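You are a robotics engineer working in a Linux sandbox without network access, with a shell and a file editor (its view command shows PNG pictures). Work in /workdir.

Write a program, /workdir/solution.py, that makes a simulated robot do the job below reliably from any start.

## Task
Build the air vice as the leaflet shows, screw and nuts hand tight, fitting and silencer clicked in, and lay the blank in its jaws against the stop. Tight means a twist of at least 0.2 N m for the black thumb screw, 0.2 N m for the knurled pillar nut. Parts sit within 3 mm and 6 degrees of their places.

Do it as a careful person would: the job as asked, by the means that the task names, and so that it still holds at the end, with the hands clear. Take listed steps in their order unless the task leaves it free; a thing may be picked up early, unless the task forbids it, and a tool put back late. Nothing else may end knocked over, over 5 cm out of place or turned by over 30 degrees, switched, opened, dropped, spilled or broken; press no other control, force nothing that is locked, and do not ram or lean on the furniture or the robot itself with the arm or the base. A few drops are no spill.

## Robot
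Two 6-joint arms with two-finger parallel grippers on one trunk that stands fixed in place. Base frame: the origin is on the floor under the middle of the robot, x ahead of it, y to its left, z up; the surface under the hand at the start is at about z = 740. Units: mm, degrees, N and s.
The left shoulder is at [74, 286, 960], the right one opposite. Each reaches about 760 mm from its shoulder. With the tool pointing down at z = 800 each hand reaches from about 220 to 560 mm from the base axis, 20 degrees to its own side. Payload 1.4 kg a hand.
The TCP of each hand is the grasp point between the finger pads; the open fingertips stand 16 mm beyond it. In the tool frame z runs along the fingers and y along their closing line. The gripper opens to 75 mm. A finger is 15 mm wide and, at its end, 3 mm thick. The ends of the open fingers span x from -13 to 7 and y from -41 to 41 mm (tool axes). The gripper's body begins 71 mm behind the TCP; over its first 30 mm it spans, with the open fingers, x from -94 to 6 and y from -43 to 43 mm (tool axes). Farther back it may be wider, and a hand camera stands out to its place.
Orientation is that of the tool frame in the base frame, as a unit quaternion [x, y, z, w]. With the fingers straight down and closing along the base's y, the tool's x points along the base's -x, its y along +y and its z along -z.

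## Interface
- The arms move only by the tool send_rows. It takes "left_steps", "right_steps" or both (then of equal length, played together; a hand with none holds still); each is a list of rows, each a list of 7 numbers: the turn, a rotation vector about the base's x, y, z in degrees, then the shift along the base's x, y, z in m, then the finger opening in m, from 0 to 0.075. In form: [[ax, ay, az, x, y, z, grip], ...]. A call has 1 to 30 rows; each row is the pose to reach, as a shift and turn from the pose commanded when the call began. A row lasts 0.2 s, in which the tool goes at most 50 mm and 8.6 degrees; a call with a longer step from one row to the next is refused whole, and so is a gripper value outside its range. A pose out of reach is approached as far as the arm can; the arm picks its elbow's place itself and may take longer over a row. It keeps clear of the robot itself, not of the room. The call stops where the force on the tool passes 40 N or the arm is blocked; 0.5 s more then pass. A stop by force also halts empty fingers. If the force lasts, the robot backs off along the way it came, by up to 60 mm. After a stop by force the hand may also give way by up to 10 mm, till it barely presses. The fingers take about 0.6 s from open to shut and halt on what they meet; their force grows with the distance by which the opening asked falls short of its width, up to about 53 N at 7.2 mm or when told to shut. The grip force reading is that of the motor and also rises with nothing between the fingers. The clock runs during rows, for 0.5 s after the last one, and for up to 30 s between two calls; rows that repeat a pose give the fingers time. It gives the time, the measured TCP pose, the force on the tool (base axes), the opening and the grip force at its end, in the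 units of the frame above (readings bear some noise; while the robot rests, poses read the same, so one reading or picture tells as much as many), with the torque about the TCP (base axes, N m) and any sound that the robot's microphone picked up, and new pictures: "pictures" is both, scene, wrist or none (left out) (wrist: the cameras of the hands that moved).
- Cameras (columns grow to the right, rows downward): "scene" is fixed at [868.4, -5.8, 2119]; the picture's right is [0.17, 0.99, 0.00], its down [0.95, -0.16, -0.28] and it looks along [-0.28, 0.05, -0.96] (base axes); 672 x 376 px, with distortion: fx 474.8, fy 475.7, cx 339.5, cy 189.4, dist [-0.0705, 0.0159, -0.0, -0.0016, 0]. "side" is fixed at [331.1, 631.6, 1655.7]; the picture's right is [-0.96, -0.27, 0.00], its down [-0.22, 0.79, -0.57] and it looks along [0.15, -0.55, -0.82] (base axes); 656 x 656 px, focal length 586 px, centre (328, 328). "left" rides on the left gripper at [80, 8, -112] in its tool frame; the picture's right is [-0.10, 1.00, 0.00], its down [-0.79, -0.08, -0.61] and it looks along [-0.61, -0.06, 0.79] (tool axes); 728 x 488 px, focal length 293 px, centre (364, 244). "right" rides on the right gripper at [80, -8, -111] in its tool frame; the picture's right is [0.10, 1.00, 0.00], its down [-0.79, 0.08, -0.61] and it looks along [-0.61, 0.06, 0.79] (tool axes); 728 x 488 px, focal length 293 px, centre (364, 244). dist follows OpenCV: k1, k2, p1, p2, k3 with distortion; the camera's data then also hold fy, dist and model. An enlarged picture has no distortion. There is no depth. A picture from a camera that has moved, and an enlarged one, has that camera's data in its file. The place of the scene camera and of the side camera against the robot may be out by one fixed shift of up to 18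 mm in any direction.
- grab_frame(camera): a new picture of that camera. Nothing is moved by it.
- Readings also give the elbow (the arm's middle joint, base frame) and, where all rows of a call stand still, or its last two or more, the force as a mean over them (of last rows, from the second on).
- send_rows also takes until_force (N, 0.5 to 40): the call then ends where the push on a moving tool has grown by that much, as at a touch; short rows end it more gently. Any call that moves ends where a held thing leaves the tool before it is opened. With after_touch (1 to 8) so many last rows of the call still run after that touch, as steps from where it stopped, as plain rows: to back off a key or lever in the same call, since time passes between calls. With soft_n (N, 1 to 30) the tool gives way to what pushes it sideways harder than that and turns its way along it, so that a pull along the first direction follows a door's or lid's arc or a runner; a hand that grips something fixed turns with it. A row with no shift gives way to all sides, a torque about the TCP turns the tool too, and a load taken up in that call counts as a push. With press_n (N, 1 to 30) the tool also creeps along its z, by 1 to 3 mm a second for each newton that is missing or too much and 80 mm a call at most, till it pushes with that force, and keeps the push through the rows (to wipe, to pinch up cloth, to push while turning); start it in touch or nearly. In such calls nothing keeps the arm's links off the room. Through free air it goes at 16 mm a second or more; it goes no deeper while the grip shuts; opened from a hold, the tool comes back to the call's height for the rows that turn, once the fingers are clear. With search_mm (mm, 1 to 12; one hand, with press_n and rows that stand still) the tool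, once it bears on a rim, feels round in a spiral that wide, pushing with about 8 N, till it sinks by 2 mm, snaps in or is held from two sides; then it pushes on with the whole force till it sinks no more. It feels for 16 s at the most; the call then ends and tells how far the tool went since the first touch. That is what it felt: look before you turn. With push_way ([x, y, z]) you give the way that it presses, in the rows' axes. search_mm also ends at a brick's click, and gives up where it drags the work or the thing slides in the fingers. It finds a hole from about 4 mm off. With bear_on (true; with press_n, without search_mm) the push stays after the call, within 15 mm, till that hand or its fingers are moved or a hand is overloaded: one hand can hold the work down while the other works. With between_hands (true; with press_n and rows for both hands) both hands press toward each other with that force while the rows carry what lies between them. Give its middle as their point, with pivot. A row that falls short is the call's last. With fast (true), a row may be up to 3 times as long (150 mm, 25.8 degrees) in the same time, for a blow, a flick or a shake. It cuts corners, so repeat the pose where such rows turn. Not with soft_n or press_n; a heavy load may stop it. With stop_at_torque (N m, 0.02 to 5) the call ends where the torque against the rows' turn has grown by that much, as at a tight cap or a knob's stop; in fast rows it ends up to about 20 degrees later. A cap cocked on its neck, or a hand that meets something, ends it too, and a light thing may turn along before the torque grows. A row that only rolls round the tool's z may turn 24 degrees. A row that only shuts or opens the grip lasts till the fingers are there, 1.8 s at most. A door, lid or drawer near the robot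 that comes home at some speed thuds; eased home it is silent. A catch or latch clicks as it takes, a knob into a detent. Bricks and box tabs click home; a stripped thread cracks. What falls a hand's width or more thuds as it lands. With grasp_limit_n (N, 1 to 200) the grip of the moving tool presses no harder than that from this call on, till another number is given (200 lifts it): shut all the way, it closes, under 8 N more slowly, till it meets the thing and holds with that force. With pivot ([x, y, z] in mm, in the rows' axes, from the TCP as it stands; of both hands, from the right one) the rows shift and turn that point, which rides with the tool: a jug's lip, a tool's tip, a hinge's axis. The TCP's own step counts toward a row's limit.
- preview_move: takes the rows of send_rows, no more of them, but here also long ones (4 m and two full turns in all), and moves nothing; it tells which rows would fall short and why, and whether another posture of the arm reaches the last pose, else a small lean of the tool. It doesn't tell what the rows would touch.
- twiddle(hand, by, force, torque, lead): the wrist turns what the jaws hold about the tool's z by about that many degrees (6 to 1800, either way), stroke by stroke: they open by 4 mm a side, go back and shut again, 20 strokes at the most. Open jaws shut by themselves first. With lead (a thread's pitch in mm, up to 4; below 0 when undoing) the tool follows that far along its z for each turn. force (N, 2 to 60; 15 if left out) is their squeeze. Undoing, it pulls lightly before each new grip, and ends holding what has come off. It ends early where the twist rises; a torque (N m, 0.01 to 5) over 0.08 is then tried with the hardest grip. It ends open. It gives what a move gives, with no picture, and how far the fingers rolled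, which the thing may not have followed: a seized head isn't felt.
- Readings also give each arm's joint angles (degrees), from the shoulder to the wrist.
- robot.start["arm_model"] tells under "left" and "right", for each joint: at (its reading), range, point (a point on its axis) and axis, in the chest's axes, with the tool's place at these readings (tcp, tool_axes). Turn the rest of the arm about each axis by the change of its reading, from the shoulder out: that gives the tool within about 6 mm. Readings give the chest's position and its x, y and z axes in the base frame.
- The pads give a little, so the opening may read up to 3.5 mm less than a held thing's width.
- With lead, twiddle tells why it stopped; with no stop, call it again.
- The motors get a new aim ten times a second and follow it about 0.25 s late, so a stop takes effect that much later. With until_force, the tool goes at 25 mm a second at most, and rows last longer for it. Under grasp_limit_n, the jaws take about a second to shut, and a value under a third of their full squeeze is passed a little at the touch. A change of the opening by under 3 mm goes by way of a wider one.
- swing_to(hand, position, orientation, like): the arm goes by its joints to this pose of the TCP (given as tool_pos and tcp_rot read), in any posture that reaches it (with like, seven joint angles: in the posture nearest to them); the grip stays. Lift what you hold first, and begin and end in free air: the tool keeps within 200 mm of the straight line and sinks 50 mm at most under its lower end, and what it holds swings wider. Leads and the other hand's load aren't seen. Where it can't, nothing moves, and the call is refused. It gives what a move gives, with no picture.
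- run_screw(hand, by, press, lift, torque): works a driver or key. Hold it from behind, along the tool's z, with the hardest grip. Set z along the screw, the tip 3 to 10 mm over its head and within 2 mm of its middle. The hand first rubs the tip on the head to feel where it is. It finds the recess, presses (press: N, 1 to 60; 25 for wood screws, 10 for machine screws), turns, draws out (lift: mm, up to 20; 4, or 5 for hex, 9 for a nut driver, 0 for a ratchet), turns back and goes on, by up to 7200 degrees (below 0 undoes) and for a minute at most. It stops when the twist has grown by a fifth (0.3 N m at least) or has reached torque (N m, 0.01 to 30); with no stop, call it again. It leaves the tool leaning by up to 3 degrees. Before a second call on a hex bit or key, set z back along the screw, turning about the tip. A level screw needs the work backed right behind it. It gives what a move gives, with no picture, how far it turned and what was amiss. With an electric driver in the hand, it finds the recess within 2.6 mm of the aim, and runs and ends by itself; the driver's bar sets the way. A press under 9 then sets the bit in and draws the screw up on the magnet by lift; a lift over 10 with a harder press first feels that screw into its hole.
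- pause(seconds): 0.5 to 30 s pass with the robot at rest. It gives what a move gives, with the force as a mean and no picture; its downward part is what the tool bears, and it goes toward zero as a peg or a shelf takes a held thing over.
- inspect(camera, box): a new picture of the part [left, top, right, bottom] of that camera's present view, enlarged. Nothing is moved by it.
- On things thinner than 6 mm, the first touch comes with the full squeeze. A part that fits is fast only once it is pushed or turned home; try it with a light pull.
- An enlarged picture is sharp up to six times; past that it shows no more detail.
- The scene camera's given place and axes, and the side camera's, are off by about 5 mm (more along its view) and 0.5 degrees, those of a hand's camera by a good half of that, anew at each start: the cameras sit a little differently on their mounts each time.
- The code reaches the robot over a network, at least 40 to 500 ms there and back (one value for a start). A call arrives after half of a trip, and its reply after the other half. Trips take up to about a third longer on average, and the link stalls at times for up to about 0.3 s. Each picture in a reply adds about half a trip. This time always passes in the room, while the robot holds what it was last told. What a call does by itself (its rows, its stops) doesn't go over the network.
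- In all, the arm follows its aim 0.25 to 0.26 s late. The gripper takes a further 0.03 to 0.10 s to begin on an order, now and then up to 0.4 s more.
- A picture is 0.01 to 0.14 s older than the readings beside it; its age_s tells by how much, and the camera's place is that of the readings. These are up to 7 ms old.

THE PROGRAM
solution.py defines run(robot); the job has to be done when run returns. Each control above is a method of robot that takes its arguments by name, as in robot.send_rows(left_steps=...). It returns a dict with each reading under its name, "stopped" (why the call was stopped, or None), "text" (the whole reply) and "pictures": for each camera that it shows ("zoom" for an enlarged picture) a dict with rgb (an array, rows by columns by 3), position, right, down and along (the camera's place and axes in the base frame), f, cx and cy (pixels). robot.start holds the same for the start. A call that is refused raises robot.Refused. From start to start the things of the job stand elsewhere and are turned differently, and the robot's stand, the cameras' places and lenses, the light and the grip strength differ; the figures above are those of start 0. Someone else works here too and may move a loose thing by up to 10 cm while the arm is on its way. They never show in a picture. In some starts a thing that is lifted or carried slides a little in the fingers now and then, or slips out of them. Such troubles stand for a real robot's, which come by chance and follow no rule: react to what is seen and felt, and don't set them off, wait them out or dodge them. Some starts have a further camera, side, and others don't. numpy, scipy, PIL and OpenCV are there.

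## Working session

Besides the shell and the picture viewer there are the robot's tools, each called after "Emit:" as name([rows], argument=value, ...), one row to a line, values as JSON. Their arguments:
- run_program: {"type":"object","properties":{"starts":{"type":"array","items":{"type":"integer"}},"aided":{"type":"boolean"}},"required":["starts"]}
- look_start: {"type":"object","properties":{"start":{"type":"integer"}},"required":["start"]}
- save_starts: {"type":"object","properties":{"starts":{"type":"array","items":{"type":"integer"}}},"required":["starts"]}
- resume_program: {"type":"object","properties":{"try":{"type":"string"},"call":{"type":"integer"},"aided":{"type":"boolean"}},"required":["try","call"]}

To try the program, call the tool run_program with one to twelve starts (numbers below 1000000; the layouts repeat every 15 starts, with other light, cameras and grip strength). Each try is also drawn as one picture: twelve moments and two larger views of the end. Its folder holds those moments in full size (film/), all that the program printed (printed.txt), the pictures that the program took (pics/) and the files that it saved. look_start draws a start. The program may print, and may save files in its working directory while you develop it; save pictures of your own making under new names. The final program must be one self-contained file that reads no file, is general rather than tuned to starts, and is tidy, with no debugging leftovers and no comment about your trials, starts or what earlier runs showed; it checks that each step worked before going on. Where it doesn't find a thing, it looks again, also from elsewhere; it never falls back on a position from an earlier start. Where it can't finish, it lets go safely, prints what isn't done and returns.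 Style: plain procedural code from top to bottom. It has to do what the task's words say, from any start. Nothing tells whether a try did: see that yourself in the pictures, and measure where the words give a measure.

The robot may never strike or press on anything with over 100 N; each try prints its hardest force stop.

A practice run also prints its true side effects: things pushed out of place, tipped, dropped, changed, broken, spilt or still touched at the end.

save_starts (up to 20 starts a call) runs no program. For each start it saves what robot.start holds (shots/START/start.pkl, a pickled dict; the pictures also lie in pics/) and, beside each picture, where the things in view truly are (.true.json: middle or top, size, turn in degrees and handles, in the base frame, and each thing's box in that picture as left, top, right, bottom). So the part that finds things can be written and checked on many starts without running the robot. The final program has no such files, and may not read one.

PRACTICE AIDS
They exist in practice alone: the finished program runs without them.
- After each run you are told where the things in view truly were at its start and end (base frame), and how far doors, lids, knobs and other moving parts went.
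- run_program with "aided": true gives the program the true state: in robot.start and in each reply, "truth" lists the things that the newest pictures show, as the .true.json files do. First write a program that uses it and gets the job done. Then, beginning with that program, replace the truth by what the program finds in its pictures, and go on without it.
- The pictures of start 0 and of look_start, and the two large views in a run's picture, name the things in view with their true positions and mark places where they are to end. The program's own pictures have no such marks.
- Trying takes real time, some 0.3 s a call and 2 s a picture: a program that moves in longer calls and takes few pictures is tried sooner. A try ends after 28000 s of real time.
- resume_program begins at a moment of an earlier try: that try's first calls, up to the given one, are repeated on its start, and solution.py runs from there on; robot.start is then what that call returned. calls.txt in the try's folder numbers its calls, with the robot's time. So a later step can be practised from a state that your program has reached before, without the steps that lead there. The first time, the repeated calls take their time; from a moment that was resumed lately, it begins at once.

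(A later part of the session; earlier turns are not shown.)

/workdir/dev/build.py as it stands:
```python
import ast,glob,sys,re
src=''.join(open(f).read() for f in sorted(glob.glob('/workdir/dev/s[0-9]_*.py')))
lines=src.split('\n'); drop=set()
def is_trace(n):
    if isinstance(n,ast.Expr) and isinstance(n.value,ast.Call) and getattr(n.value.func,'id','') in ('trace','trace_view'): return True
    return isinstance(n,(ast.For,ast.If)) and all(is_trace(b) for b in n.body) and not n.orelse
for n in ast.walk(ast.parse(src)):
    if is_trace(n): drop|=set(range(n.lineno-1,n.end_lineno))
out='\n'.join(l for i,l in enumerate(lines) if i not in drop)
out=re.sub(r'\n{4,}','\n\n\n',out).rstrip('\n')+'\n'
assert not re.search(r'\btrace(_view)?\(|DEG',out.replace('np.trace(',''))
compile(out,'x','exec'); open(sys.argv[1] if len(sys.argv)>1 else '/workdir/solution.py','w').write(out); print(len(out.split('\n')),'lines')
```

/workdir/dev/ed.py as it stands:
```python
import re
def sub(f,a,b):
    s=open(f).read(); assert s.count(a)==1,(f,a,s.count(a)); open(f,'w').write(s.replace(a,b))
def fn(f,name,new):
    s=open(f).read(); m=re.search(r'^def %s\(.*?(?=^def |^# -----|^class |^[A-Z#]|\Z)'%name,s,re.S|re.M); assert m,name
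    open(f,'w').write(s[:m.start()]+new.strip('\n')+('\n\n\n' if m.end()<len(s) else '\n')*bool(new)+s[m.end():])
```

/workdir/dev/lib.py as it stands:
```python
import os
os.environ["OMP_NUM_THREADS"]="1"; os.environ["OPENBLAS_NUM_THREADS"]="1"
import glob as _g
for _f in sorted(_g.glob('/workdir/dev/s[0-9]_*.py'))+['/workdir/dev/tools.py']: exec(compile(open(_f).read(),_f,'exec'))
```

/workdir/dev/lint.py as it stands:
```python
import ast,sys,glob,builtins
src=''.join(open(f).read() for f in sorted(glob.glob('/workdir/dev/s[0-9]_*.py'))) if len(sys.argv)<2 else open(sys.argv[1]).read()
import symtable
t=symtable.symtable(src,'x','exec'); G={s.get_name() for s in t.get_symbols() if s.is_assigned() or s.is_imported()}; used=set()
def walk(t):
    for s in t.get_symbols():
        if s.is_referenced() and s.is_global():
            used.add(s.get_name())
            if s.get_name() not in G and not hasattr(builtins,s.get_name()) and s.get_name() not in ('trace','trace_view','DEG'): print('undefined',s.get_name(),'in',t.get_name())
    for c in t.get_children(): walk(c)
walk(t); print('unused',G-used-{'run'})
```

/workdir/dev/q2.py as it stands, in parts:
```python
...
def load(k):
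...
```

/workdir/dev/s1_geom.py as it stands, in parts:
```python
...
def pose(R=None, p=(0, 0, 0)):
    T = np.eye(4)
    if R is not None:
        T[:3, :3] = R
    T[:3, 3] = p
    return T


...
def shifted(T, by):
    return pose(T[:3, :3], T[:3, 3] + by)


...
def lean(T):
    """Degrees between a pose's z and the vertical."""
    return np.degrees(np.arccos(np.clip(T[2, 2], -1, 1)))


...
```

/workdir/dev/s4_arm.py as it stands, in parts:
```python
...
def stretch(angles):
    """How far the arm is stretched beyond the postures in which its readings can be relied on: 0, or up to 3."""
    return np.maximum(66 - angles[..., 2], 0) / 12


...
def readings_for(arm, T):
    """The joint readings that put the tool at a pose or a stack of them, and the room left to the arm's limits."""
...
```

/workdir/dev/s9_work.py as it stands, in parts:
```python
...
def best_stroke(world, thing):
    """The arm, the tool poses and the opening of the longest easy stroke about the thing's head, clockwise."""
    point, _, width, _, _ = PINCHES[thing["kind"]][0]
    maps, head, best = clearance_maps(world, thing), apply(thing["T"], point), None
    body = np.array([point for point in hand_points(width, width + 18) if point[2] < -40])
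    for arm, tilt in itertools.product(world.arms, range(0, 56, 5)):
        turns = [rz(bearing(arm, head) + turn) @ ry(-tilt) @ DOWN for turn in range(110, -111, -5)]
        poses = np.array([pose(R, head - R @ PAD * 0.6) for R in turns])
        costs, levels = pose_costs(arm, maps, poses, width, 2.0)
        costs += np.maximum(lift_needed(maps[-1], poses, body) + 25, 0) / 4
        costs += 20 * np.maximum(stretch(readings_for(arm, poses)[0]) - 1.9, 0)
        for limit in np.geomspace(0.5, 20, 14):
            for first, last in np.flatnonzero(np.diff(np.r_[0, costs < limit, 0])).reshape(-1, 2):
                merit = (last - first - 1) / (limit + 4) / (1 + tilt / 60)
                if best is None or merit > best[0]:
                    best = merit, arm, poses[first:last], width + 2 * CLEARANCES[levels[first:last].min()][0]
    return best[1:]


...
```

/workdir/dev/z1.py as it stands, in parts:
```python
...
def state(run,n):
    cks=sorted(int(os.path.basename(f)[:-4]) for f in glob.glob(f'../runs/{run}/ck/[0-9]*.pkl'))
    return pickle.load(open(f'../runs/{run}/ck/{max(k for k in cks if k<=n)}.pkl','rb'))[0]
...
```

```bash
cd /workdir/dev; python3 - <<'E'
exec(open('z1.py').read().split("if __name")[0])
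for run in ['050_start33','050_start35','050_start40','050_start42','050_start44','050_start54']:
    for l in open(f'../runs/{run}/log.txt'):
        m=re.match(r'\[(\d+) .*?\] stroke (\w+) (\d+) tilt (\S+)',l)
        if not m: continue
        n=int(m[1])
        cks=sorted(int(os.path.basename(f)[:-4]) for f in glob.glob(f'../runs/{run}/ck/[0-9]*.pkl'))
        w=state(run,min(k for k in cks if k>n))
        th=[t for t in w.things if 'left' in t]; th=max(th,key=lambda t:t['left']); 
        th['T']=shifted(th['T'],-UP*th['left'])
        arm,poses,op=best_stroke(w,th)
        print(run[-2:],n,m[2],m[3],m[4],'->',arm.name,len(poses)*5-5,round(180-lean(poses[0])),'J3min %.0f'%readings_for(arm,poses)[0][:,2].min(),op)
E
```

```text
33 180 left 215 10.00 -> left 215 10 J3min 62 44
33 410 left 90 35.00 -> left 90 35 J3min 60 43
33 518 left 75 40.00 -> left 75 40 J3min 56 38.0
33 641 left 215 5.00 -> left 215 5 J3min 63 43
33 713 left 220 10.00 -> left 220 10 J3min 56 34.0
35 116 left 215 10.00 -> left 215 10 J3min 61 44
35 322 left 65 35.00 -> left 65 35 J3min 58 43
35 461 right 100 45.00 -> right 100 45 J3min 57 38.0
35 587 left 210 10.00 -> left 210 10 J3min 58 43
35 657 right 215 10.00 -> right 215 10 J3min 57 34.0
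40 148 left 130 35.00 -> left 130 35 J3min 60 44
40 407 left 75 45.00 -> left 75 45 J3min 61 43
40 528 left 75 45.00 -> left 75 45 J3min 55 38.0
40 649 left 205 10.00 -> left 205 10 J3min 58 43
40 717 left 220 10.00 -> left 145 25 J3min 52 34.0
42 139 left 130 30.00 -> left 130 30 J3min 58 44
42 601 left 65 45.00 -> left 65 45 J3min 58 43
42 739 right 70 55.00 -> right 70 55 J3min 47 38.0
42 864 left 215 10.00 -> left 215 10 J3min 45 43
42 889 left 215 10.00 -> left 215 10 J3min 45 43
42 964 left 125 40.00 -> left 125 40 J3min 53 34.0
44 169 left 215 10.00 -> left 215 10 J3min 64 44
44 311 left 95 30.00 -> left 90 35 J3min 59 43
44 410 left 85 40.00 -> left 85 40 J3min 56 38.0
44 520 left 215 5.00 -> left 215 5 J3min 65 43
44 583 left 215 10.00 -> left 215 10 J3min 58 34.0
54 159 left 210 10.00 -> left 210 10 J3min 58 44
54 363 left 90 35.00 -> left 90 35 J3min 56 43
54 469 left 95 45.00 -> left 95 45 J3min 55 38.0
54 596 left 215 5.00 -> left 215 5 J3min 59 43
54 668 left 215 10.00 -> left 215 10 J3min 52 34.0
```

```bash
cd /workdir/dev; python3 - <<'E'
exec(open('z1.py').read().split("if __name")[0])
for n in (863,868,871,872):
    w=state('050_start42',n)
    th=[t for t in w.things if t['kind']=='nut']; print([(t.get('left'),t['T'][:3,3].round()) for t in th])
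    th=max(th,key=lambda t:t.get('left',9)); 
    th['T']=shifted(th['T'],-UP*th.get('left',7.5))
    arm,poses,op=best_stroke(w,th)
    print(n,arm.name,len(poses)*5-5,round(180-lean(poses[0])),arm.local[:3,3],arm.error)
    for dz in (0,7.5,21.5,37): print(dz,readings_for(arm,pose(p=UP*dz)@poses)[0][::4,2].round())
E
W=150 ./G 050_start42 860 880
```

```text
[(None, array([ 505., -196.,  756.])), (np.float64(-0.225694444444449), array([650.,  84., 778.])), (np.float64(-0.12152777777777365), array([650.,   5., 778.])), (None, array([545.,  84., 786.]))]
863 right 110 0 [ 0.17 -4.02  0.15] [11.62 -7.09  1.64 -0.3  -0.08 -0.07 -0.74 -0.94 -0.28  0.25]
0 [61. 59. 60. 64. 69. 75.]
7.5 [61. 59. 60. 63. 68. 74.]
21.5 [59. 57. 58. 62. 67. 73.]
37 [58. 56. 57. 60. 65. 72.]
[(None, array([ 505., -196.,  756.])), (np.float64(-0.225694444444449), array([650.,  84., 778.])), (np.float64(-0.12152777777777365), array([650.,   5., 778.])), (7.5, array([546.,  84., 785.]))]
868 right 110 0 [0. 0. 0.] [11.61 -7.2   1.64 -0.29 -0.08 -0.11 -0.74 -0.91 -0.28  0.26]
0 [61. 59. 60. 63. 69. 75.]
7.5 [61. 59. 60. 63. 68. 74.]
21.5 [59. 57. 58. 62. 67. 73.]
37 [57. 55. 56. 60. 65. 72.]
[(None, array([ 505., -196.,  756.])), (np.float64(-0.225694444444449), array([650.,  84., 778.])), (np.float64(-0.12152777777777365), array([650.,   5., 778.])), (7.5, array([546.,  84., 785.]))]
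871 right 110 0 [0. 0. 0.] [11.61 -7.2   1.64 -0.29 -0.08 -0.11 -0.74 -0.91 -0.28  0.26]
0 [61. 59. 60. 63. 69. 75.]
7.5 [61. 59. 60. 63. 68. 74.]
21.5 [59. 57. 58. 62. 67. 73.]
37 [57. 55. 56. 60. 65. 72.]
[(None, array([ 505., -196.,  756.])), (np.float64(-0.225694444444449), array([650.,  84., 778.])), (np.float64(-0.12152777777777365), array([650.,   5., 778.])), (7.5, array([546.,  84., 785.]))]
872 right 110 0 [0. 0. 0.] [11.61 -7.2   1.64 -0.29 -0.08 -0.11 -0.74 -0.91 -0.28  0.26]
0 [61. 59. 60. 63. 69. 75.]
7.5 [61. 59. 60. 63. 68. 74.]
21.5 [59. 57. 58. 62. 67. 73.]
37 [57. 55. 56. 60. 65. 72.]
863 vice 0.79 204 [-0.01 -0. 0. 0. -0. 0.02]
864 bearings right 0.86 639 [-0.25 -0.19 -0.63 -0.19 -0.08 0.01] [11.61 -7.2 1.64 -0.29 -0.08 -0.11 -0.74 -0.91 -0.28 0.26]
864 HOME? nut 0.74 231 [-0.16 0.19 0.1 -0.08 -0.18 0.]
864 stroke left 215 tilt 10.00 43 7.50
868 alight [-3.5 1.7 -11.4 0.6 1.5 -0.1] J3 36 True
869 vice 0.89 135 [0.13 0. 0. -0. -0. -0.09]
870 bearings left 0.89 380 [-2.6 1.5 -0.88 0.31 0.02 0.24] [21.5 -10.82 0.7 -0.17 -0.18 -0.91 2.82 -2.41 4.16 0.48]
871 alight [4.4 -1.3 12.2 0.7 -0.6 -0.] J3 41 False
871 left 7.50 False
872 alight [37.7 -15.5 5.3 -8.6 -3.4 104.4] J3 36 True
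873 vice 0.80 177 [0.05 -0.11 0. 0. -0. -0.06]
874 bearings left 0.91 350 [-6.55 3.26 -4.04 0.07 -0.43 0.29] [21.25 -10.7 0.39 -0.18 -0.13 -1.06 2.94 -2.41 4.16 0.47]
875 alight [45.8 -1.7 9.8 4. -10.8 -0.1] J3 34 False
875 left 7.50 False
876 STOPPED stopped in row 1 (left hand): the force on the tool passed its limit at 40 N (the readings are from after the stop); the commanded pose is
876 TROUBLE stopped in row 1 (left hand): the force on the tool passed its limit at 40 N (the readings are from after the stop); the commanded pose is
```

```bash
cd /workdir/dev; python3 - <<'E'
exec(open('z1.py').read().split("if __name")[0])
for n in (868,871):
    w=state('050_start42',n)
    th=max([t for t in w.things if 'left' in t],key=lambda t:t['left']); 
    th['T']=shifted(th['T'],-UP*th['left'])
    arm,poses,op=best_stroke(w,th)
    print(n,arm.name,len(poses)*5-5,round(180-lean(poses[0])))
    for dz in (0,7.5,21.5,37): print(dz,readings_for(arm,pose(p=UP*dz)@poses)[0][::4,2].round())
E
```

```text
868 left 215 10
0 [45. 45. 45. 45. 45. 45. 45. 45. 45. 45. 45.]
7.5 [44. 44. 44. 44. 43. 43. 43. 44. 44. 44. 44.]
21.5 [41. 41. 41. 41. 41. 41. 41. 41. 41. 41. 41.]
37 [37. 37. 37. 37. 37. 37. 37. 37. 37. 37. 37.]
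871 left 140 25
0 [58. 69. 75. 79. 79. 75. 68. 57.]
7.5 [57. 68. 75. 78. 78. 74. 67. 56.]
21.5 [55. 66. 73. 77. 77. 73. 66. 54.]
37 [52. 64. 71. 75. 75. 71. 64. 51.]
```

```bash
cd /workdir/dev; python3 - <<'E'
from ed import *
sub('s9_work.py','''stretch(readings_for(arm, poses)[0]) - 1.9, 0)''','''stretch(readings_for(arm, pose(p=UP * 35) @ poses)[0]) - 1.8, 0)''')
E
python3 - <<'E'
exec(open('z1.py').read().split("if __name")[0])
for run in ['050_start40','050_start42','050_start54']:
    for l in open(f'../runs/{run}/log.txt'):
        m=re.match(r'\[(\d+) .*?\] stroke (\w+) (\d+) tilt (\S+)',l)
        if not m: continue
        n=int(m[1])
        cks=sorted(int(os.path.basename(f)[:-4]) for f in glob.glob(f'../runs/{run}/ck/[0-9]*.pkl'))
        w=state(run,min(k for k in cks if k>n))
        th=[t for t in w.things if 'left' in t]; th=max(th,key=lambda t:t['left']); 
        th['T']=shifted(th['T'],-UP*th['left'])
        arm,poses,op=best_stroke(w,th)
        print(run[-2:],n,m[2],m[3],m[4],'->',arm.name,len(poses)*5-5,round(180-lean(poses[0])),'J3min %.0f'%readings_for(arm,poses)[0][:,2].min(),op)
E
python3 lint.py; cd ..; python3 dev/build.py; cat devsol.py; grep -n "^import\|^from" solution.py
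```

```text
40 148 left 130 35.00 -> left 130 35 J3min 60 44
40 407 left 75 45.00 -> left 75 45 J3min 61 43
40 528 left 75 45.00 -> left 75 45 J3min 55 38.0
40 649 left 205 10.00 -> left 205 10 J3min 58 43
40 717 left 220 10.00 -> left 145 25 J3min 52 34.0
42 139 left 130 30.00 -> left 130 30 J3min 58 44
42 601 left 65 45.00 -> left 65 45 J3min 58 43
42 739 right 70 55.00 -> right 60 55 J3min 53 38.0
42 864 left 215 10.00 -> left 140 25 J3min 59 43
42 889 left 215 10.00 -> left 140 25 J3min 59 43
42 964 left 125 40.00 -> left 125 40 J3min 53 34.0
54 159 left 210 10.00 -> left 210 10 J3min 58 44
54 363 left 90 35.00 -> left 90 35 J3min 56 43
54 469 left 95 45.00 -> left 95 45 J3min 55 38.0
54 596 left 215 5.00 -> left 215 5 J3min 59 43
54 668 left 215 10.00 -> left 215 10 J3min 52 34.0
unused {'PLATE'}
2210 lines
import sys
sys.path.insert(0,'/workdir/dev')
import lib
from lib import Spy,Cap,LIMIT
def run(robot):
    LIMIT.update(real=4200,troubles=10)
    try: lib.run(Spy(robot))
    except Cap: print('CAPPED')
6:import contextlib
7:import itertools
8:import re
9:from types import SimpleNamespace
11:import cv2
12:import numpy as np
13:from scipy.spatial import ConvexHull
14:from scipy.spatial.transform import Rotation
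```

Emit:
run_program(starts=[71,57,94,60])

```text
start 71: the program ran to its end; ended at 2003 s after 781 calls; force stops 0; side effects: none; picture: runs/054_start71/film.png
truly, at the start (base frame, mm): short dowel pin middle [512.0, -262.0, 755.0], turned 59.0 degrees; short dowel pin middle [460.0, -470.0, 755.0], turned -87.0 degrees; fixed jaw middle [251.0, 208.0, 756.0], turned -8.0 degrees; sliding jaw middle [343.0, 312.0, 756.0], turned -158.0 degrees; keeper strip middle [530.0, 247.0, 745.0], turned -27.0 degrees; stepped soft jaw middle [490.0, 115.0, 760.0], turned -44.0 degrees; keeper strip middle [526.0, 34.0, 745.0], turned -110.0 degrees; stepped soft jaw middle [313.0, 89.0, 760.0], turned 163.0 degrees; air cylinder middle [453.0, -377.0, 761.0], turned -89.0 degrees; rod guard middle [592.0, -399.0, 758.0], turned 178.0 degrees; orange tipped stop pin middle [257.0, -369.0, 777.0], turned -87.0 degrees; trial blank middle [537.0, -495.0, 750.0], turned -151.0 degrees; black thumb screw middle [369.0, -526.0, 773.0], turned -14.0 degrees; knurled pillar nut middle [267.0, -201.0, 758.0], turned 90.0 degrees; knurled pillar nut middle [310.0, -330.0, 774.0], turned -87.0 degrees; knurled pillar nut middle [314.0, -384.0, 774.0], turned -87.0 degrees
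truly, at the end (base frame, mm): short dowel pin middle [359.0, 16.0, 763.0], turned 109.0 degrees; short dowel pin middle [411.0, 16.0, 763.0], turned -147.0 degrees; fixed jaw middle [385.0, 11.0, 778.0], turned -90.0 degrees; sliding jaw middle [385.0, -103.0, 778.0], turned 90.0 degrees; keeper strip middle [340.0, -112.0, 773.0], turned 90.0 degrees; stepped soft jaw middle [384.0, -81.0, 782.0], turned 90.0 degrees; keeper strip middle [430.0, -113.0, 773.0], turned -90.0 degrees; stepped soft jaw middle [385.0, -10.0, 782.0], turned -90.0 degrees; air cylinder middle [385.0, -168.0, 783.0], turned -90.0 degrees; rod guard middle [383.0, -144.0, 780.0], turned -90.0 degrees; orange tipped stop pin middle [423.0, -45.0, 781.0], turned 63.0 degrees; trial blank middle [385.0, -45.0, 807.0], turned 180.0 degrees; black thumb screw middle [385.0, 16.0, 785.0], turned 84.0 degrees; knurled pillar nut middle [333.0, -192.0, 797.0], turned -82.0 degrees; knurled pillar nut middle [333.0, -113.0, 797.0], turned 23.0 degrees; knurled pillar nut middle [437.0, -113.0, 797.0], turned 14.0 degrees
While fitting the keeper strip: the keeper is not where it was.
While fitting the pillar nut: the nut is not where it was.
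While fitting the fitting: the fingers have landed on something beside the fitting.
The vice is built and the blank is in its jaws.

start 57: the program ran to its end; ended at 1365 s after 526 calls; force stops 1, the hardest at 40 N; side effects: none; picture: runs/054_start57/film.png
truly, at the start (base frame, mm): short dowel pin middle [400.0, 61.0, 755.0], turned 158.0 degrees; short dowel pin middle [488.0, 35.0, 755.0], turned -15.0 degrees; fixed jaw middle [467.0, 218.0, 756.0], turned 143.0 degrees; sliding jaw middle [564.0, 458.0, 756.0], turned -68.0 degrees; keeper strip middle [432.0, 430.0, 745.0], turned -67.0 degrees; stepped soft jaw middle [541.0, 317.0, 760.0], turned -1.0 degrees; keeper strip middle [746.0, 103.0, 745.0], turned -14.0 degrees; stepped soft jaw middle [688.0, 296.0, 760.0], turned -150.0 degrees; air cylinder middle [638.0, -175.0, 761.0], turned -77.0 degrees; rod guard middle [753.0, -144.0, 758.0], turned 176.0 degrees; orange tipped stop pin middle [457.0, -183.0, 777.0], turned -90.0 degrees; trial blank middle [620.0, -344.0, 750.0], turned -146.0 degrees; black thumb screw middle [508.0, -393.0, 773.0], turned 143.0 degrees; knurled pillar nut middle [490.0, -36.0, 758.0], turned 152.0 degrees; knurled pillar nut middle [513.0, -147.0, 774.0], turned -90.0 degrees; knurled pillar nut middle [492.0, -193.0, 774.0], turned -171.0 degrees
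truly, at the end (base frame, mm): short dowel pin middle [559.0, 216.0, 763.0], turned 36.0 degrees; short dowel pin middle [611.0, 216.0, 763.0], turned 63.0 degrees; fixed jaw middle [586.0, 211.0, 778.0], turned -91.0 degrees; sliding jaw middle [585.0, 98.0, 778.0], turned -90.0 degrees; keeper strip middle [630.0, 87.0, 773.0], turned -92.0 degrees; stepped soft jaw middle [541.0, 317.0, 760.0], turned -1.0 degrees; keeper strip middle [764.0, 1.0, 745.0], turned 22.0 degrees; stepped soft jaw middle [688.0, 296.0, 760.0], turned -150.0 degrees; air cylinder middle [500.0, -441.0, 761.0], turned -180.0 degrees; rod guard middle [753.0, -144.0, 758.0], turned 176.0 degrees; orange tipped stop pin middle [457.0, -183.0, 777.0], turned -90.0 degrees; trial blank middle [620.0, -344.0, 750.0], turned -146.0 degrees; black thumb screw middle [585.0, 216.0, 785.0], turned -154.0 degrees; knurled pillar nut middle [490.0, -36.0, 758.0], turned 152.0 degrees; knurled pillar nut middle [513.0, -147.0, 774.0], turned -90.0 degrees; knurled pillar nut middle [492.0, -193.0, 774.0], turned -171.0 degrees
While fitting the keeper strip: stopped in row 8 (left hand): the force on the tool passed its limit at 40 N (the readings are from after the stop); the commanded pose is now the measured one.
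While fitting the keeper strip: the keeper is out of reach.
While fitting the keeper strip: the keeper is out of reach.
While fitting the keeper strip: the keeper is out of reach.
While fitting the keeper strip: the keeper is out of reach.
While fitting the keeper strip: the keeper is out of reach.
While fitting the keeper strip: the keeper is out of reach.
While fitting the keeper strip: the keeper is out of reach.
While fitting the keeper strip: the keeper is out of reach.
Not done: keeper strip, air cylinder, pillar nut, pillar nut, pillar nut, pillar nut, soft jaw, soft jaw, rod guard, silencer, fitting, stop pin, blank

start 94: the program ran to its end; ended at 3300 s after 1195 calls; force stops 0; side effects: none; picture: runs/054_start94/film.png
truly, at the start (base frame, mm): short dowel pin middle [442.0, 180.0, 755.0], turned -12.0 degrees; short dowel pin middle [412.0, -280.0, 755.0], turned 172.0 degrees; fixed jaw middle [452.0, 259.0, 756.0], turned -88.0 degrees; sliding jaw middle [544.0, 388.0, 756.0], turned 28.0 degrees; keeper strip middle [715.0, 261.0, 745.0], turned -96.0 degrees; stepped soft jaw middle [578.0, 296.0, 760.0], turned 76.0 degrees; keeper strip middle [775.0, 366.0, 745.0], turned -97.0 degrees; stepped soft jaw middle [480.0, 537.0, 760.0], turned -108.0 degrees; air cylinder middle [673.0, -136.0, 761.0], turned -62.0 degrees; rod guard middle [753.0, 59.0, 758.0], turned -149.0 degrees; orange tipped stop pin middle [457.0, -183.0, 777.0], turned -90.0 degrees; trial blank middle [651.0, -322.0, 750.0], turned -144.0 degrees; black thumb screw middle [572.0, -314.0, 773.0], turned -153.0 degrees; knurled pillar nut middle [453.0, -96.0, 774.0], turned -46.0 degrees; knurled pillar nut middle [496.0, -155.0, 774.0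], turned -90.0 degrees; knurled pillar nut middle [457.0, -224.0, 774.0], turned -147.0 degrees
truly, at the end (base frame, mm): short dowel pin middle [594.0, 219.0, 763.0], turned -101.0 degrees; short dowel pin middle [542.0, 218.0, 763.0], turned -65.0 degrees; fixed jaw middle [568.0, 213.0, 778.0], turned -90.0 degrees; sliding jaw middle [569.0, 99.0, 778.0], turned 91.0 degrees; keeper strip middle [614.0, 90.0, 773.0], turned -89.0 degrees; stepped soft jaw middle [568.0, 121.0, 782.0], turned 91.0 degrees; keeper strip middle [525.0, 89.0, 773.0], turned 91.0 degrees; stepped soft jaw middle [567.0, 193.0, 782.0], turned -89.0 degrees; air cylinder middle [569.0, 34.0, 783.0], turned -89.0 degrees; rod guard middle [568.0, 61.0, 780.0], turned 91.0 degrees; orange tipped stop pin middle [606.0, 158.0, 781.0], turned -10.0 degrees; trial blank middle [568.0, 157.0, 807.0], turned -179.0 degrees; black thumb screw middle [568.0, 219.0, 785.0], turned -86.0 degrees; knurled pillar nut middle [621.0, 90.0, 797.0], turned -86.0 degrees; knurled pillar nut middle [622.0, 11.0, 797.0], turned -103.0 degrees; knurled pillar nut middle [517.0, 89.0, 797.0], turned 175.0 degrees
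While fitting the keeper strip: stopped in row 13 (left hand): the held thing left the tool; the commanded pose is now the measured one.
While fitting the keeper strip: the arm does not get there.
While fitting the soft jaw: the soft does not go into its place.
The vice is built and the blank is in its jaws.

start 60: the program ran to its end; ended at 3152 s after 1254 calls; force stops 0; side effects: none; picture: runs/054_start60/film.png
truly, at the start (base frame, mm): short dowel pin middle [357.0, 159.0, 755.0], turned -155.0 degrees; short dowel pin middle [409.0, -347.0, 755.0], turned -2.0 degrees; fixed jaw middle [532.0, 367.0, 756.0], turned -94.0 degrees; sliding jaw middle [423.0, 464.0, 756.0], turned 27.0 degrees; keeper strip middle [719.0, 88.0, 745.0], turned -103.0 degrees; stepped soft jaw middle [542.0, 437.0, 760.0], turned 138.0 degrees; keeper strip middle [665.0, 305.0, 745.0], turned 150.0 degrees; stepped soft jaw middle [604.0, 498.0, 760.0], turned 176.0 degrees; air cylinder middle [592.0, -68.0, 761.0], turned -96.0 degrees; rod guard middle [572.0, -204.0, 758.0], turned -74.0 degrees; orange tipped stop pin middle [407.0, -133.0, 777.0], turned -90.0 degrees; trial blank middle [737.0, -74.0, 750.0], turned 75.0 degrees; black thumb screw middle [546.0, -319.0, 773.0], turned 86.0 degrees; knurled pillar nut middle [463.0, -43.0, 774.0], turned -90.0 degrees; knurled pillar nut middle [463.0, -97.0, 774.0], turned -90.0 degrees; knurled pillar nut middle [463.0, -151.0, 774.0], turned -90.0 degrees
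truly, at the end (base frame, mm): short dowel pin middle [561.0, 266.0, 763.0], turned 79.0 degrees; short dowel pin middle [509.0, 266.0, 763.0], turned 175.0 degrees; fixed jaw middle [535.0, 261.0, 778.0], turned -90.0 degrees; sliding jaw middle [535.0, 147.0, 778.0], turned 90.0 degrees; keeper strip middle [490.0, 137.0, 773.0], turned 90.0 degrees; stepped soft jaw middle [542.0, 437.0, 760.0], turned 138.0 degrees; keeper strip middle [580.0, 137.0, 773.0], turned -90.0 degrees; stepped soft jaw middle [604.0, 498.0, 760.0], turned 176.0 degrees; air cylinder middle [535.0, 82.0, 783.0], turned -90.0 degrees; rod guard middle [467.0, -362.0, 758.0], turned 80.0 degrees; orange tipped stop pin middle [407.0, -133.0, 777.0], turned -90.0 degrees; trial blank middle [437.0, 46.0, 764.0], turned 1.0 degrees; black thumb screw middle [535.0, 266.0, 785.0], turned 114.0 degrees; knurled pillar nut middle [587.0, 137.0, 797.0], turned -126.0 degrees; knurled pillar nut middle [396.0, 42.0, 751.0], turned 55.0 degrees; knurled pillar nut middle [587.0, 58.0, 797.0], turned -83.0 degrees
While fitting the thumb screw: stopped in row 5 (left hand): the held thing left the tool; the commanded pose is now the measured one.
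While fitting the air cylinder: the fingers have landed on something beside the blank.
While fitting the pillar nut: the nut is not where it was.
While fitting the pillar nut: the nut is not to be seen at its place.
While fitting the pillar nut: the nut is not to be seen at its place.
While fitting the pillar nut: the nut is not to be seen at its place.
While fitting the pillar nut: the nut is not to be seen at its place.
While fitting the pillar nut: the nut is not to be seen at its place.
While fitting the pillar nut: the nut is not to be seen at its place.
While fitting the pillar nut: the fingers have landed on something beside the nut.
While fitting the pillar nut: the fingers have landed on something beside the nut.
While fitting the pillar nut: the nut is not to be seen at its place.
Not done: pillar nut, soft jaw, soft jaw, rod guard, silencer, fitting, stop pin, blank
```

View /workdir/runs/054_start57/film.png

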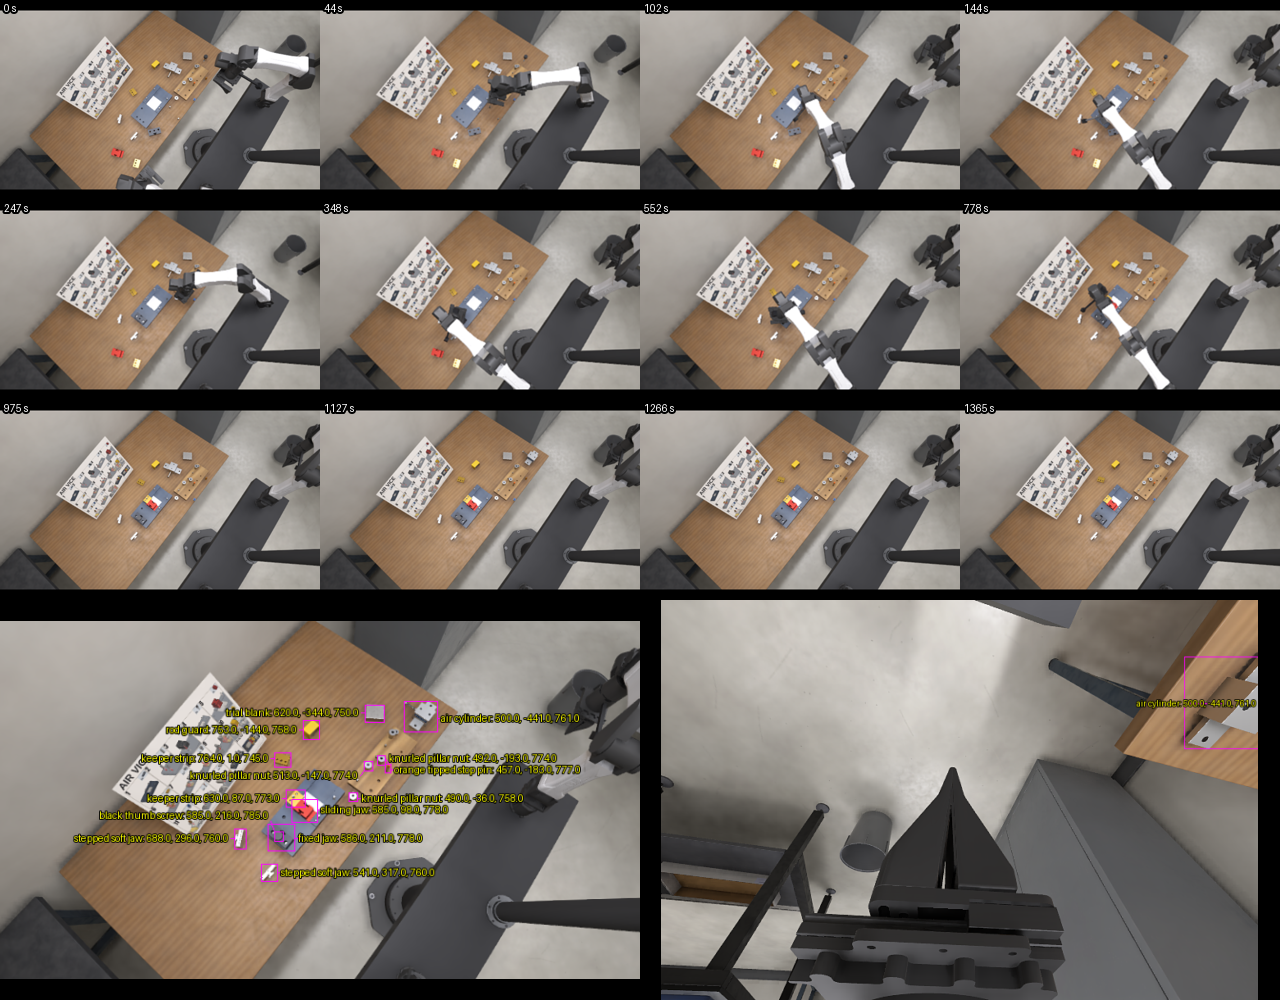

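View /workdir/runs/054_start60/film.png

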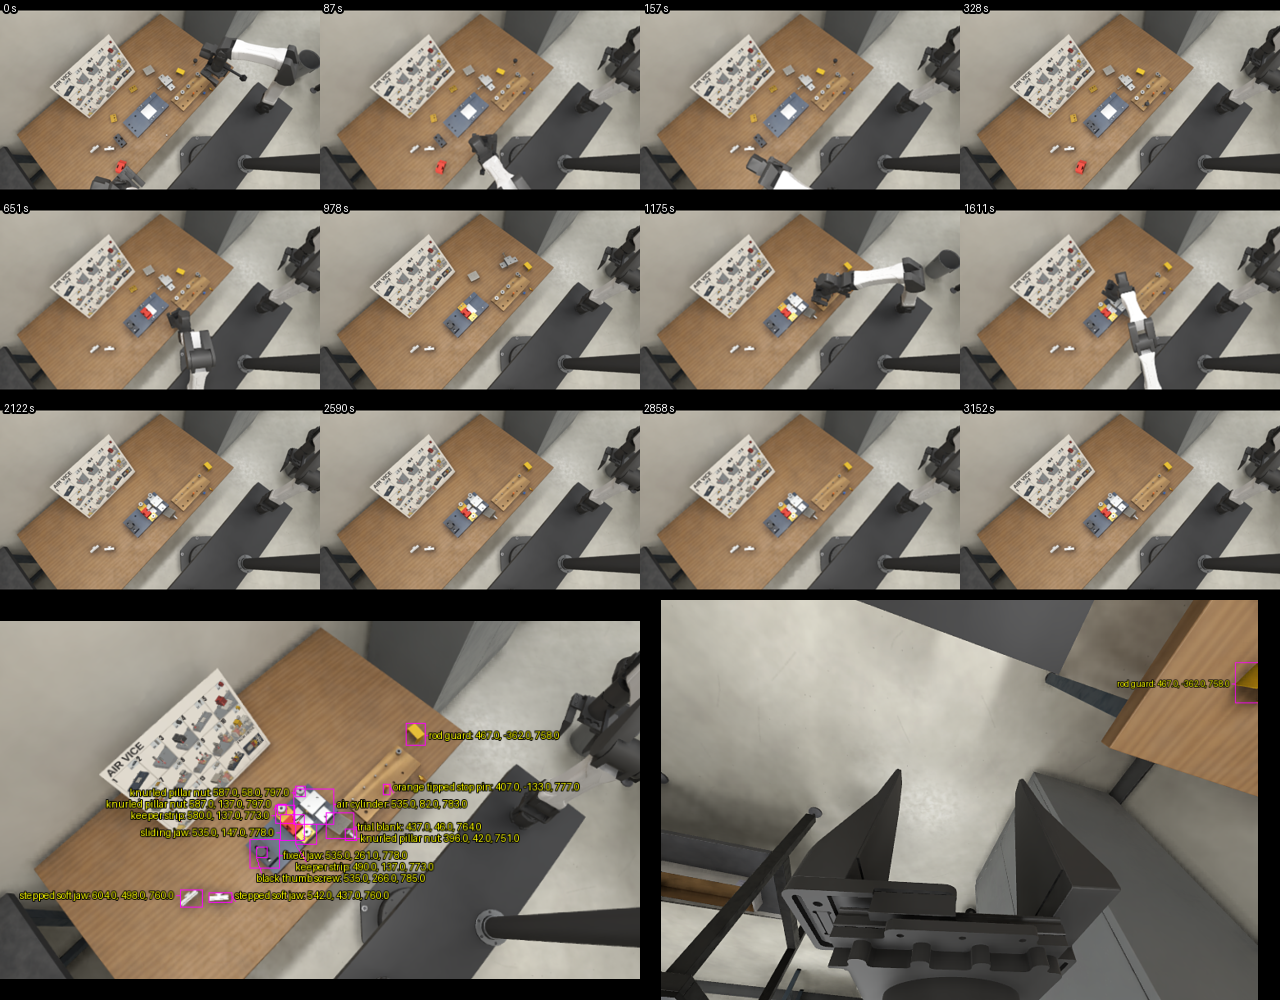

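```bash
cd /workdir; ls runs/054_start57/pics | grep png | tail -60 | tr '\n' ' '; echo; awk 'NR>395' runs/054_start57/calls.txt | awk '{printf "%s:%s:%s ",$1,$2,substr($4,1,4)}'; echo; ls runs/054_start60/pics | grep -c png; cat mont.py
```

```text
493_scene.png 494_zoom.png 495_zoom.png 496_zoom.png 497_zoom.png 498_zoom.png 499_zoom.png 500_zoom.png 501_zoom.png 502_zoom.png 505_zoom.png 507_zoom.png 510_scene.png 511_zoom.png 512_zoom.png 513_zoom.png 514_zoom.png 515_zoom.png 516_zoom.png 517_zoom.png 518_zoom.png 519_zoom.png 522_zoom.png 524_zoom.png 527_scene.png 528_zoom.png 529_zoom.png 530_zoom.png 531_zoom.png 532_zoom.png 533_zoom.png 534_zoom.png 535_zoom.png 536_zoom.png 539_zoom.png 541_zoom.png 544_scene.png 545_zoom.png 546_zoom.png 547_zoom.png 548_zoom.png 549_zoom.png 550_zoom.png 551_zoom.png 552_zoom.png 553_zoom.png 556_zoom.png 558_zoom.png 561_scene.png 562_zoom.png 563_zoom.png 564_zoom.png 565_zoom.png 566_zoom.png 567_zoom.png 568_zoom.png 569_zoom.png 570_zoom.png 573_zoom.png 575_zoom.png 
396:1087.6:send 397:1089.3:send 398:1091.5:send 399:1102.2:send 400:1102.5:insp 401:1106.3:send 402:1108.4:send 403:1109.4:send 404:1111.9:send 405:1112.2:insp 406:1124.5:send 407:1126.2:swin 408:1126.5:grab 409:1126.9:insp 410:1127.3:insp 411:1127.6:insp 412:1128.0:insp 413:1128.4:insp 414:1128.8:insp 415:1129.1:insp 416:1129.5:insp 417:1129.9:insp 418:1137.5:send 419:1142.7:send 420:1143.0:insp 421:1147.5:send 422:1147.7:insp 423:1161.6:send 424:1163.3:swin 425:1163.5:grab 426:1163.9:insp 427:1164.2:insp 428:1164.6:insp 429:1165.0:insp 430:1165.4:insp 431:1165.7:insp 432:1166.1:insp 433:1166.5:insp 434:1166.8:insp 435:1174.0:send 436:1179.3:send 437:1179.6:insp 438:1184.1:send 439:1184.4:insp 440:1199.1:send 441:1200.8:swin 442:1201.0:grab 443:1201.4:insp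 444:1201.8:insp 445:1202.2:insp 446:1202.5:insp 447:1202.9:insp 448:1203.3:insp 449:1203.7:insp 450:1204.0:insp 451:1204.4:insp 452:1210.4:send 453:1215.6:send 454:1215.8:insp 455:1220.3:send 456:1220.6:insp 457:1232.1:send 458:1233.8:swin 459:1234.0:grab 460:1234.4:insp 461:1234.8:insp 462:1235.1:insp 463:1235.5:insp 464:1235.9:insp 465:1236.2:insp 466:1236.6:insp 467:1237.0:insp 468:1237.3:insp 469:1243.2:send 470:1248.4:send 471:1248.7:insp 472:1253.2:send 473:1253.4:insp 474:1264.1:send 475:1265.8:swin 476:1266.0:grab 477:1266.4:insp 478:1266.8:insp 479:1267.1:insp 480:1267.5:insp 481:1267.9:insp 482:1268.2:insp 483:1268.6:insp 484:1269.0:insp 485:1269.3:insp 486:1275.8:send 487:1281.0:send 488:1281.2:insp 489:1285.8:send 490:1286.0:insp 491:1296.8:send 492:1298.5:swin 493:1298.7:grab 494:1299.1:insp 495:1299.5:insp 496:1299.8:insp 497:1300.2:insp 498:1300.6:insp 499:1300.9:insp 500:1301.3:insp 501:1301.7:insp 502:1302.0:insp 503:1307.7:send 504:1312.9:send 505:1313.2:insp 506:1317.7:send 507:1317.9:insp 508:1329.1:send 509:1330.8:swin 510:1331.0:grab 511:1331.4:insp 512:1331.8:insp 513:1332.1:insp 514:1332.5:insp 515:1332.9:insp 516:1333.2:insp 517:1333.6:insp 518:1334.0:insp 519:1334.4:insp 520:1341.4:send 521:1346.8:send 522:1347.0:insp 523:1351.6:send 524:1351.8:insp 525:1363.4:send 526:1365.1:swin 
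430
import sys
from PIL import Image
def mont(out,files,cols,scale=1.0):
    ims=[Image.open(f).convert('RGB') if isinstance(f,str) else (f if isinstance(f,Image.Image) else Image.fromarray(f)) for f in files]
    ims=[i.resize((int(i.width*scale),int(i.height*scale)),Image.LANCZOS) for i in ims]
    w=max(i.width for i in ims);h=max(i.height for i in ims)
    W=Image.new('RGB',(w*cols,h*((len(ims)+cols-1)//cols)))
    for k,i in enumerate(ims): W.paste(i,(w*(k%cols),h*(k//cols)))
    W.save(out)
if __name__=='__main__':
    mont(sys.argv[1],sys.argv[4:],int(sys.argv[2]),float(sys.argv[3]))
```

```bash
cd /workdir; cat > dev/P <<'E'
#!/usr/bin/env python3
import sys,glob,json,os
import numpy as np
run,a,b=sys.argv[1],int(sys.argv[2]),int(sys.argv[3])
for f in sorted(glob.glob(f'/workdir/runs/{run}/pics/*.json'),key=lambda f:int(os.path.basename(f).split('_')[0])):
    n=int(os.path.basename(f).split('_')[0])
    if a<=n<=b and 'true' not in f:
        j=json.load(open(f)); p=np.array(j['position']); d=np.array(j['along'])
        if p[2]<1300: print(n,p.round().astype(int),'f%d'%j['f'],end='; ')
print()
E
chmod +x dev/P; dev/P 054_start57 340 460;  awk 'NR>325 && NR<396' runs/054_start57/calls.txt | awk '{printf "%s:%s:%s ",$1,$2,substr($4,1,2)}'
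```

```text
342 [685 235 834] f611; 348 [674 206 841] f490; 350 [700 227 805] f602; 356 [690 202 800] f473; 359 [700 205 804] f598; 365 [691 184 795] f467; 370 [594   8 811] f567; 377 [598  35 814] f475; 382 [576 -51 820] f596; 388 [593 -47 824] f502; 391 [689 193 824] f581; 397 [685 171 831] f474; 399 [720 192 820] f569; 417 [ 464  142 1023] f762; 419 [634 -18 874] f512; 425 [644 -34 859] f429; 429 [695 176 817] f616; 435 [696 148 835] f481; 440 [ 512 -234  864] f358; 446 [ 469 -302  827] f408; 451 [591  19 830] f587; 456 [603  22 831] f437; 
326:877.4:se 327:878.4:se 328:881.0:se 329:881.2:in 330:896.1:se 331:897.8:sw 332:899.8:se 333:905.8:se 334:906.0:in 335:910.0:se 336:912.7:se 337:914.6:se 338:915.6:se 339:918.2:se 340:918.4:in 341:934.3:se 342:934.6:in 343:938.4:se 344:940.5:se 345:942.7:se 346:943.7:se 347:946.4:se 348:946.7:in 349:959.8:se 350:960.0:in 351:963.7:se 352:965.9:se 353:968.1:se 354:972.9:se 355:974.5:sw 356:974.8:gr 357:975.1:in 358:975.5:in 359:975.9:in 360:976.2:in 361:976.6:in 362:977.0:in 363:977.4:in 364:977.7:in 365:978.1:in 366:981.3:se 367:986.3:se 368:986.5:in 369:1001.5:se 370:1001.8:in 371:1005.6:se 372:1007.8:se 373:1010.2:se 374:1011.2:se 375:1013.8:se 376:1014.0:in 377:1026.6:se 378:1033.4:se 379:1033.7:in 380:1037.4:se 381:1039.8:se 382:1042.1:se 383:1043.1:se 384:1045.7:se 385:1045.9:in 386:1056.1:se 387:1057.8:sw 388:1059.8:se 389:1065.0:se 390:1065.2:in 391:1069.6:se 392:1076.0:se 393:1078.0:se 394:1084.2:se 395:1084.4:in 
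```

```bash
cd /workdir; dev/P 054_start57 290 340; p=runs/054_start57/pics; python3 mont.py v/m.png 5 0.4 $(for n in 342 348 350 356 359 365 370 377 382 388 391 397 399 417 419 425 429 435 451 456; do echo $p/${n}_zoom.png; done)
```

```text
294 [454  99 857] f760; 296 [454  99 857] f293; 301 [454 100 877] f599; 303 [454 100 877] f293; 305 [309 386 831] f642; 311 [500  89 856] f762; 313 [500  90 856] f293; 319 [501  90 859] f760; 321 [501  90 859] f293; 323 [633  93 868] f520; 330 [633  72 870] f452; 333 [687 260 832] f591; 339 [671 224 841] f478; 
```

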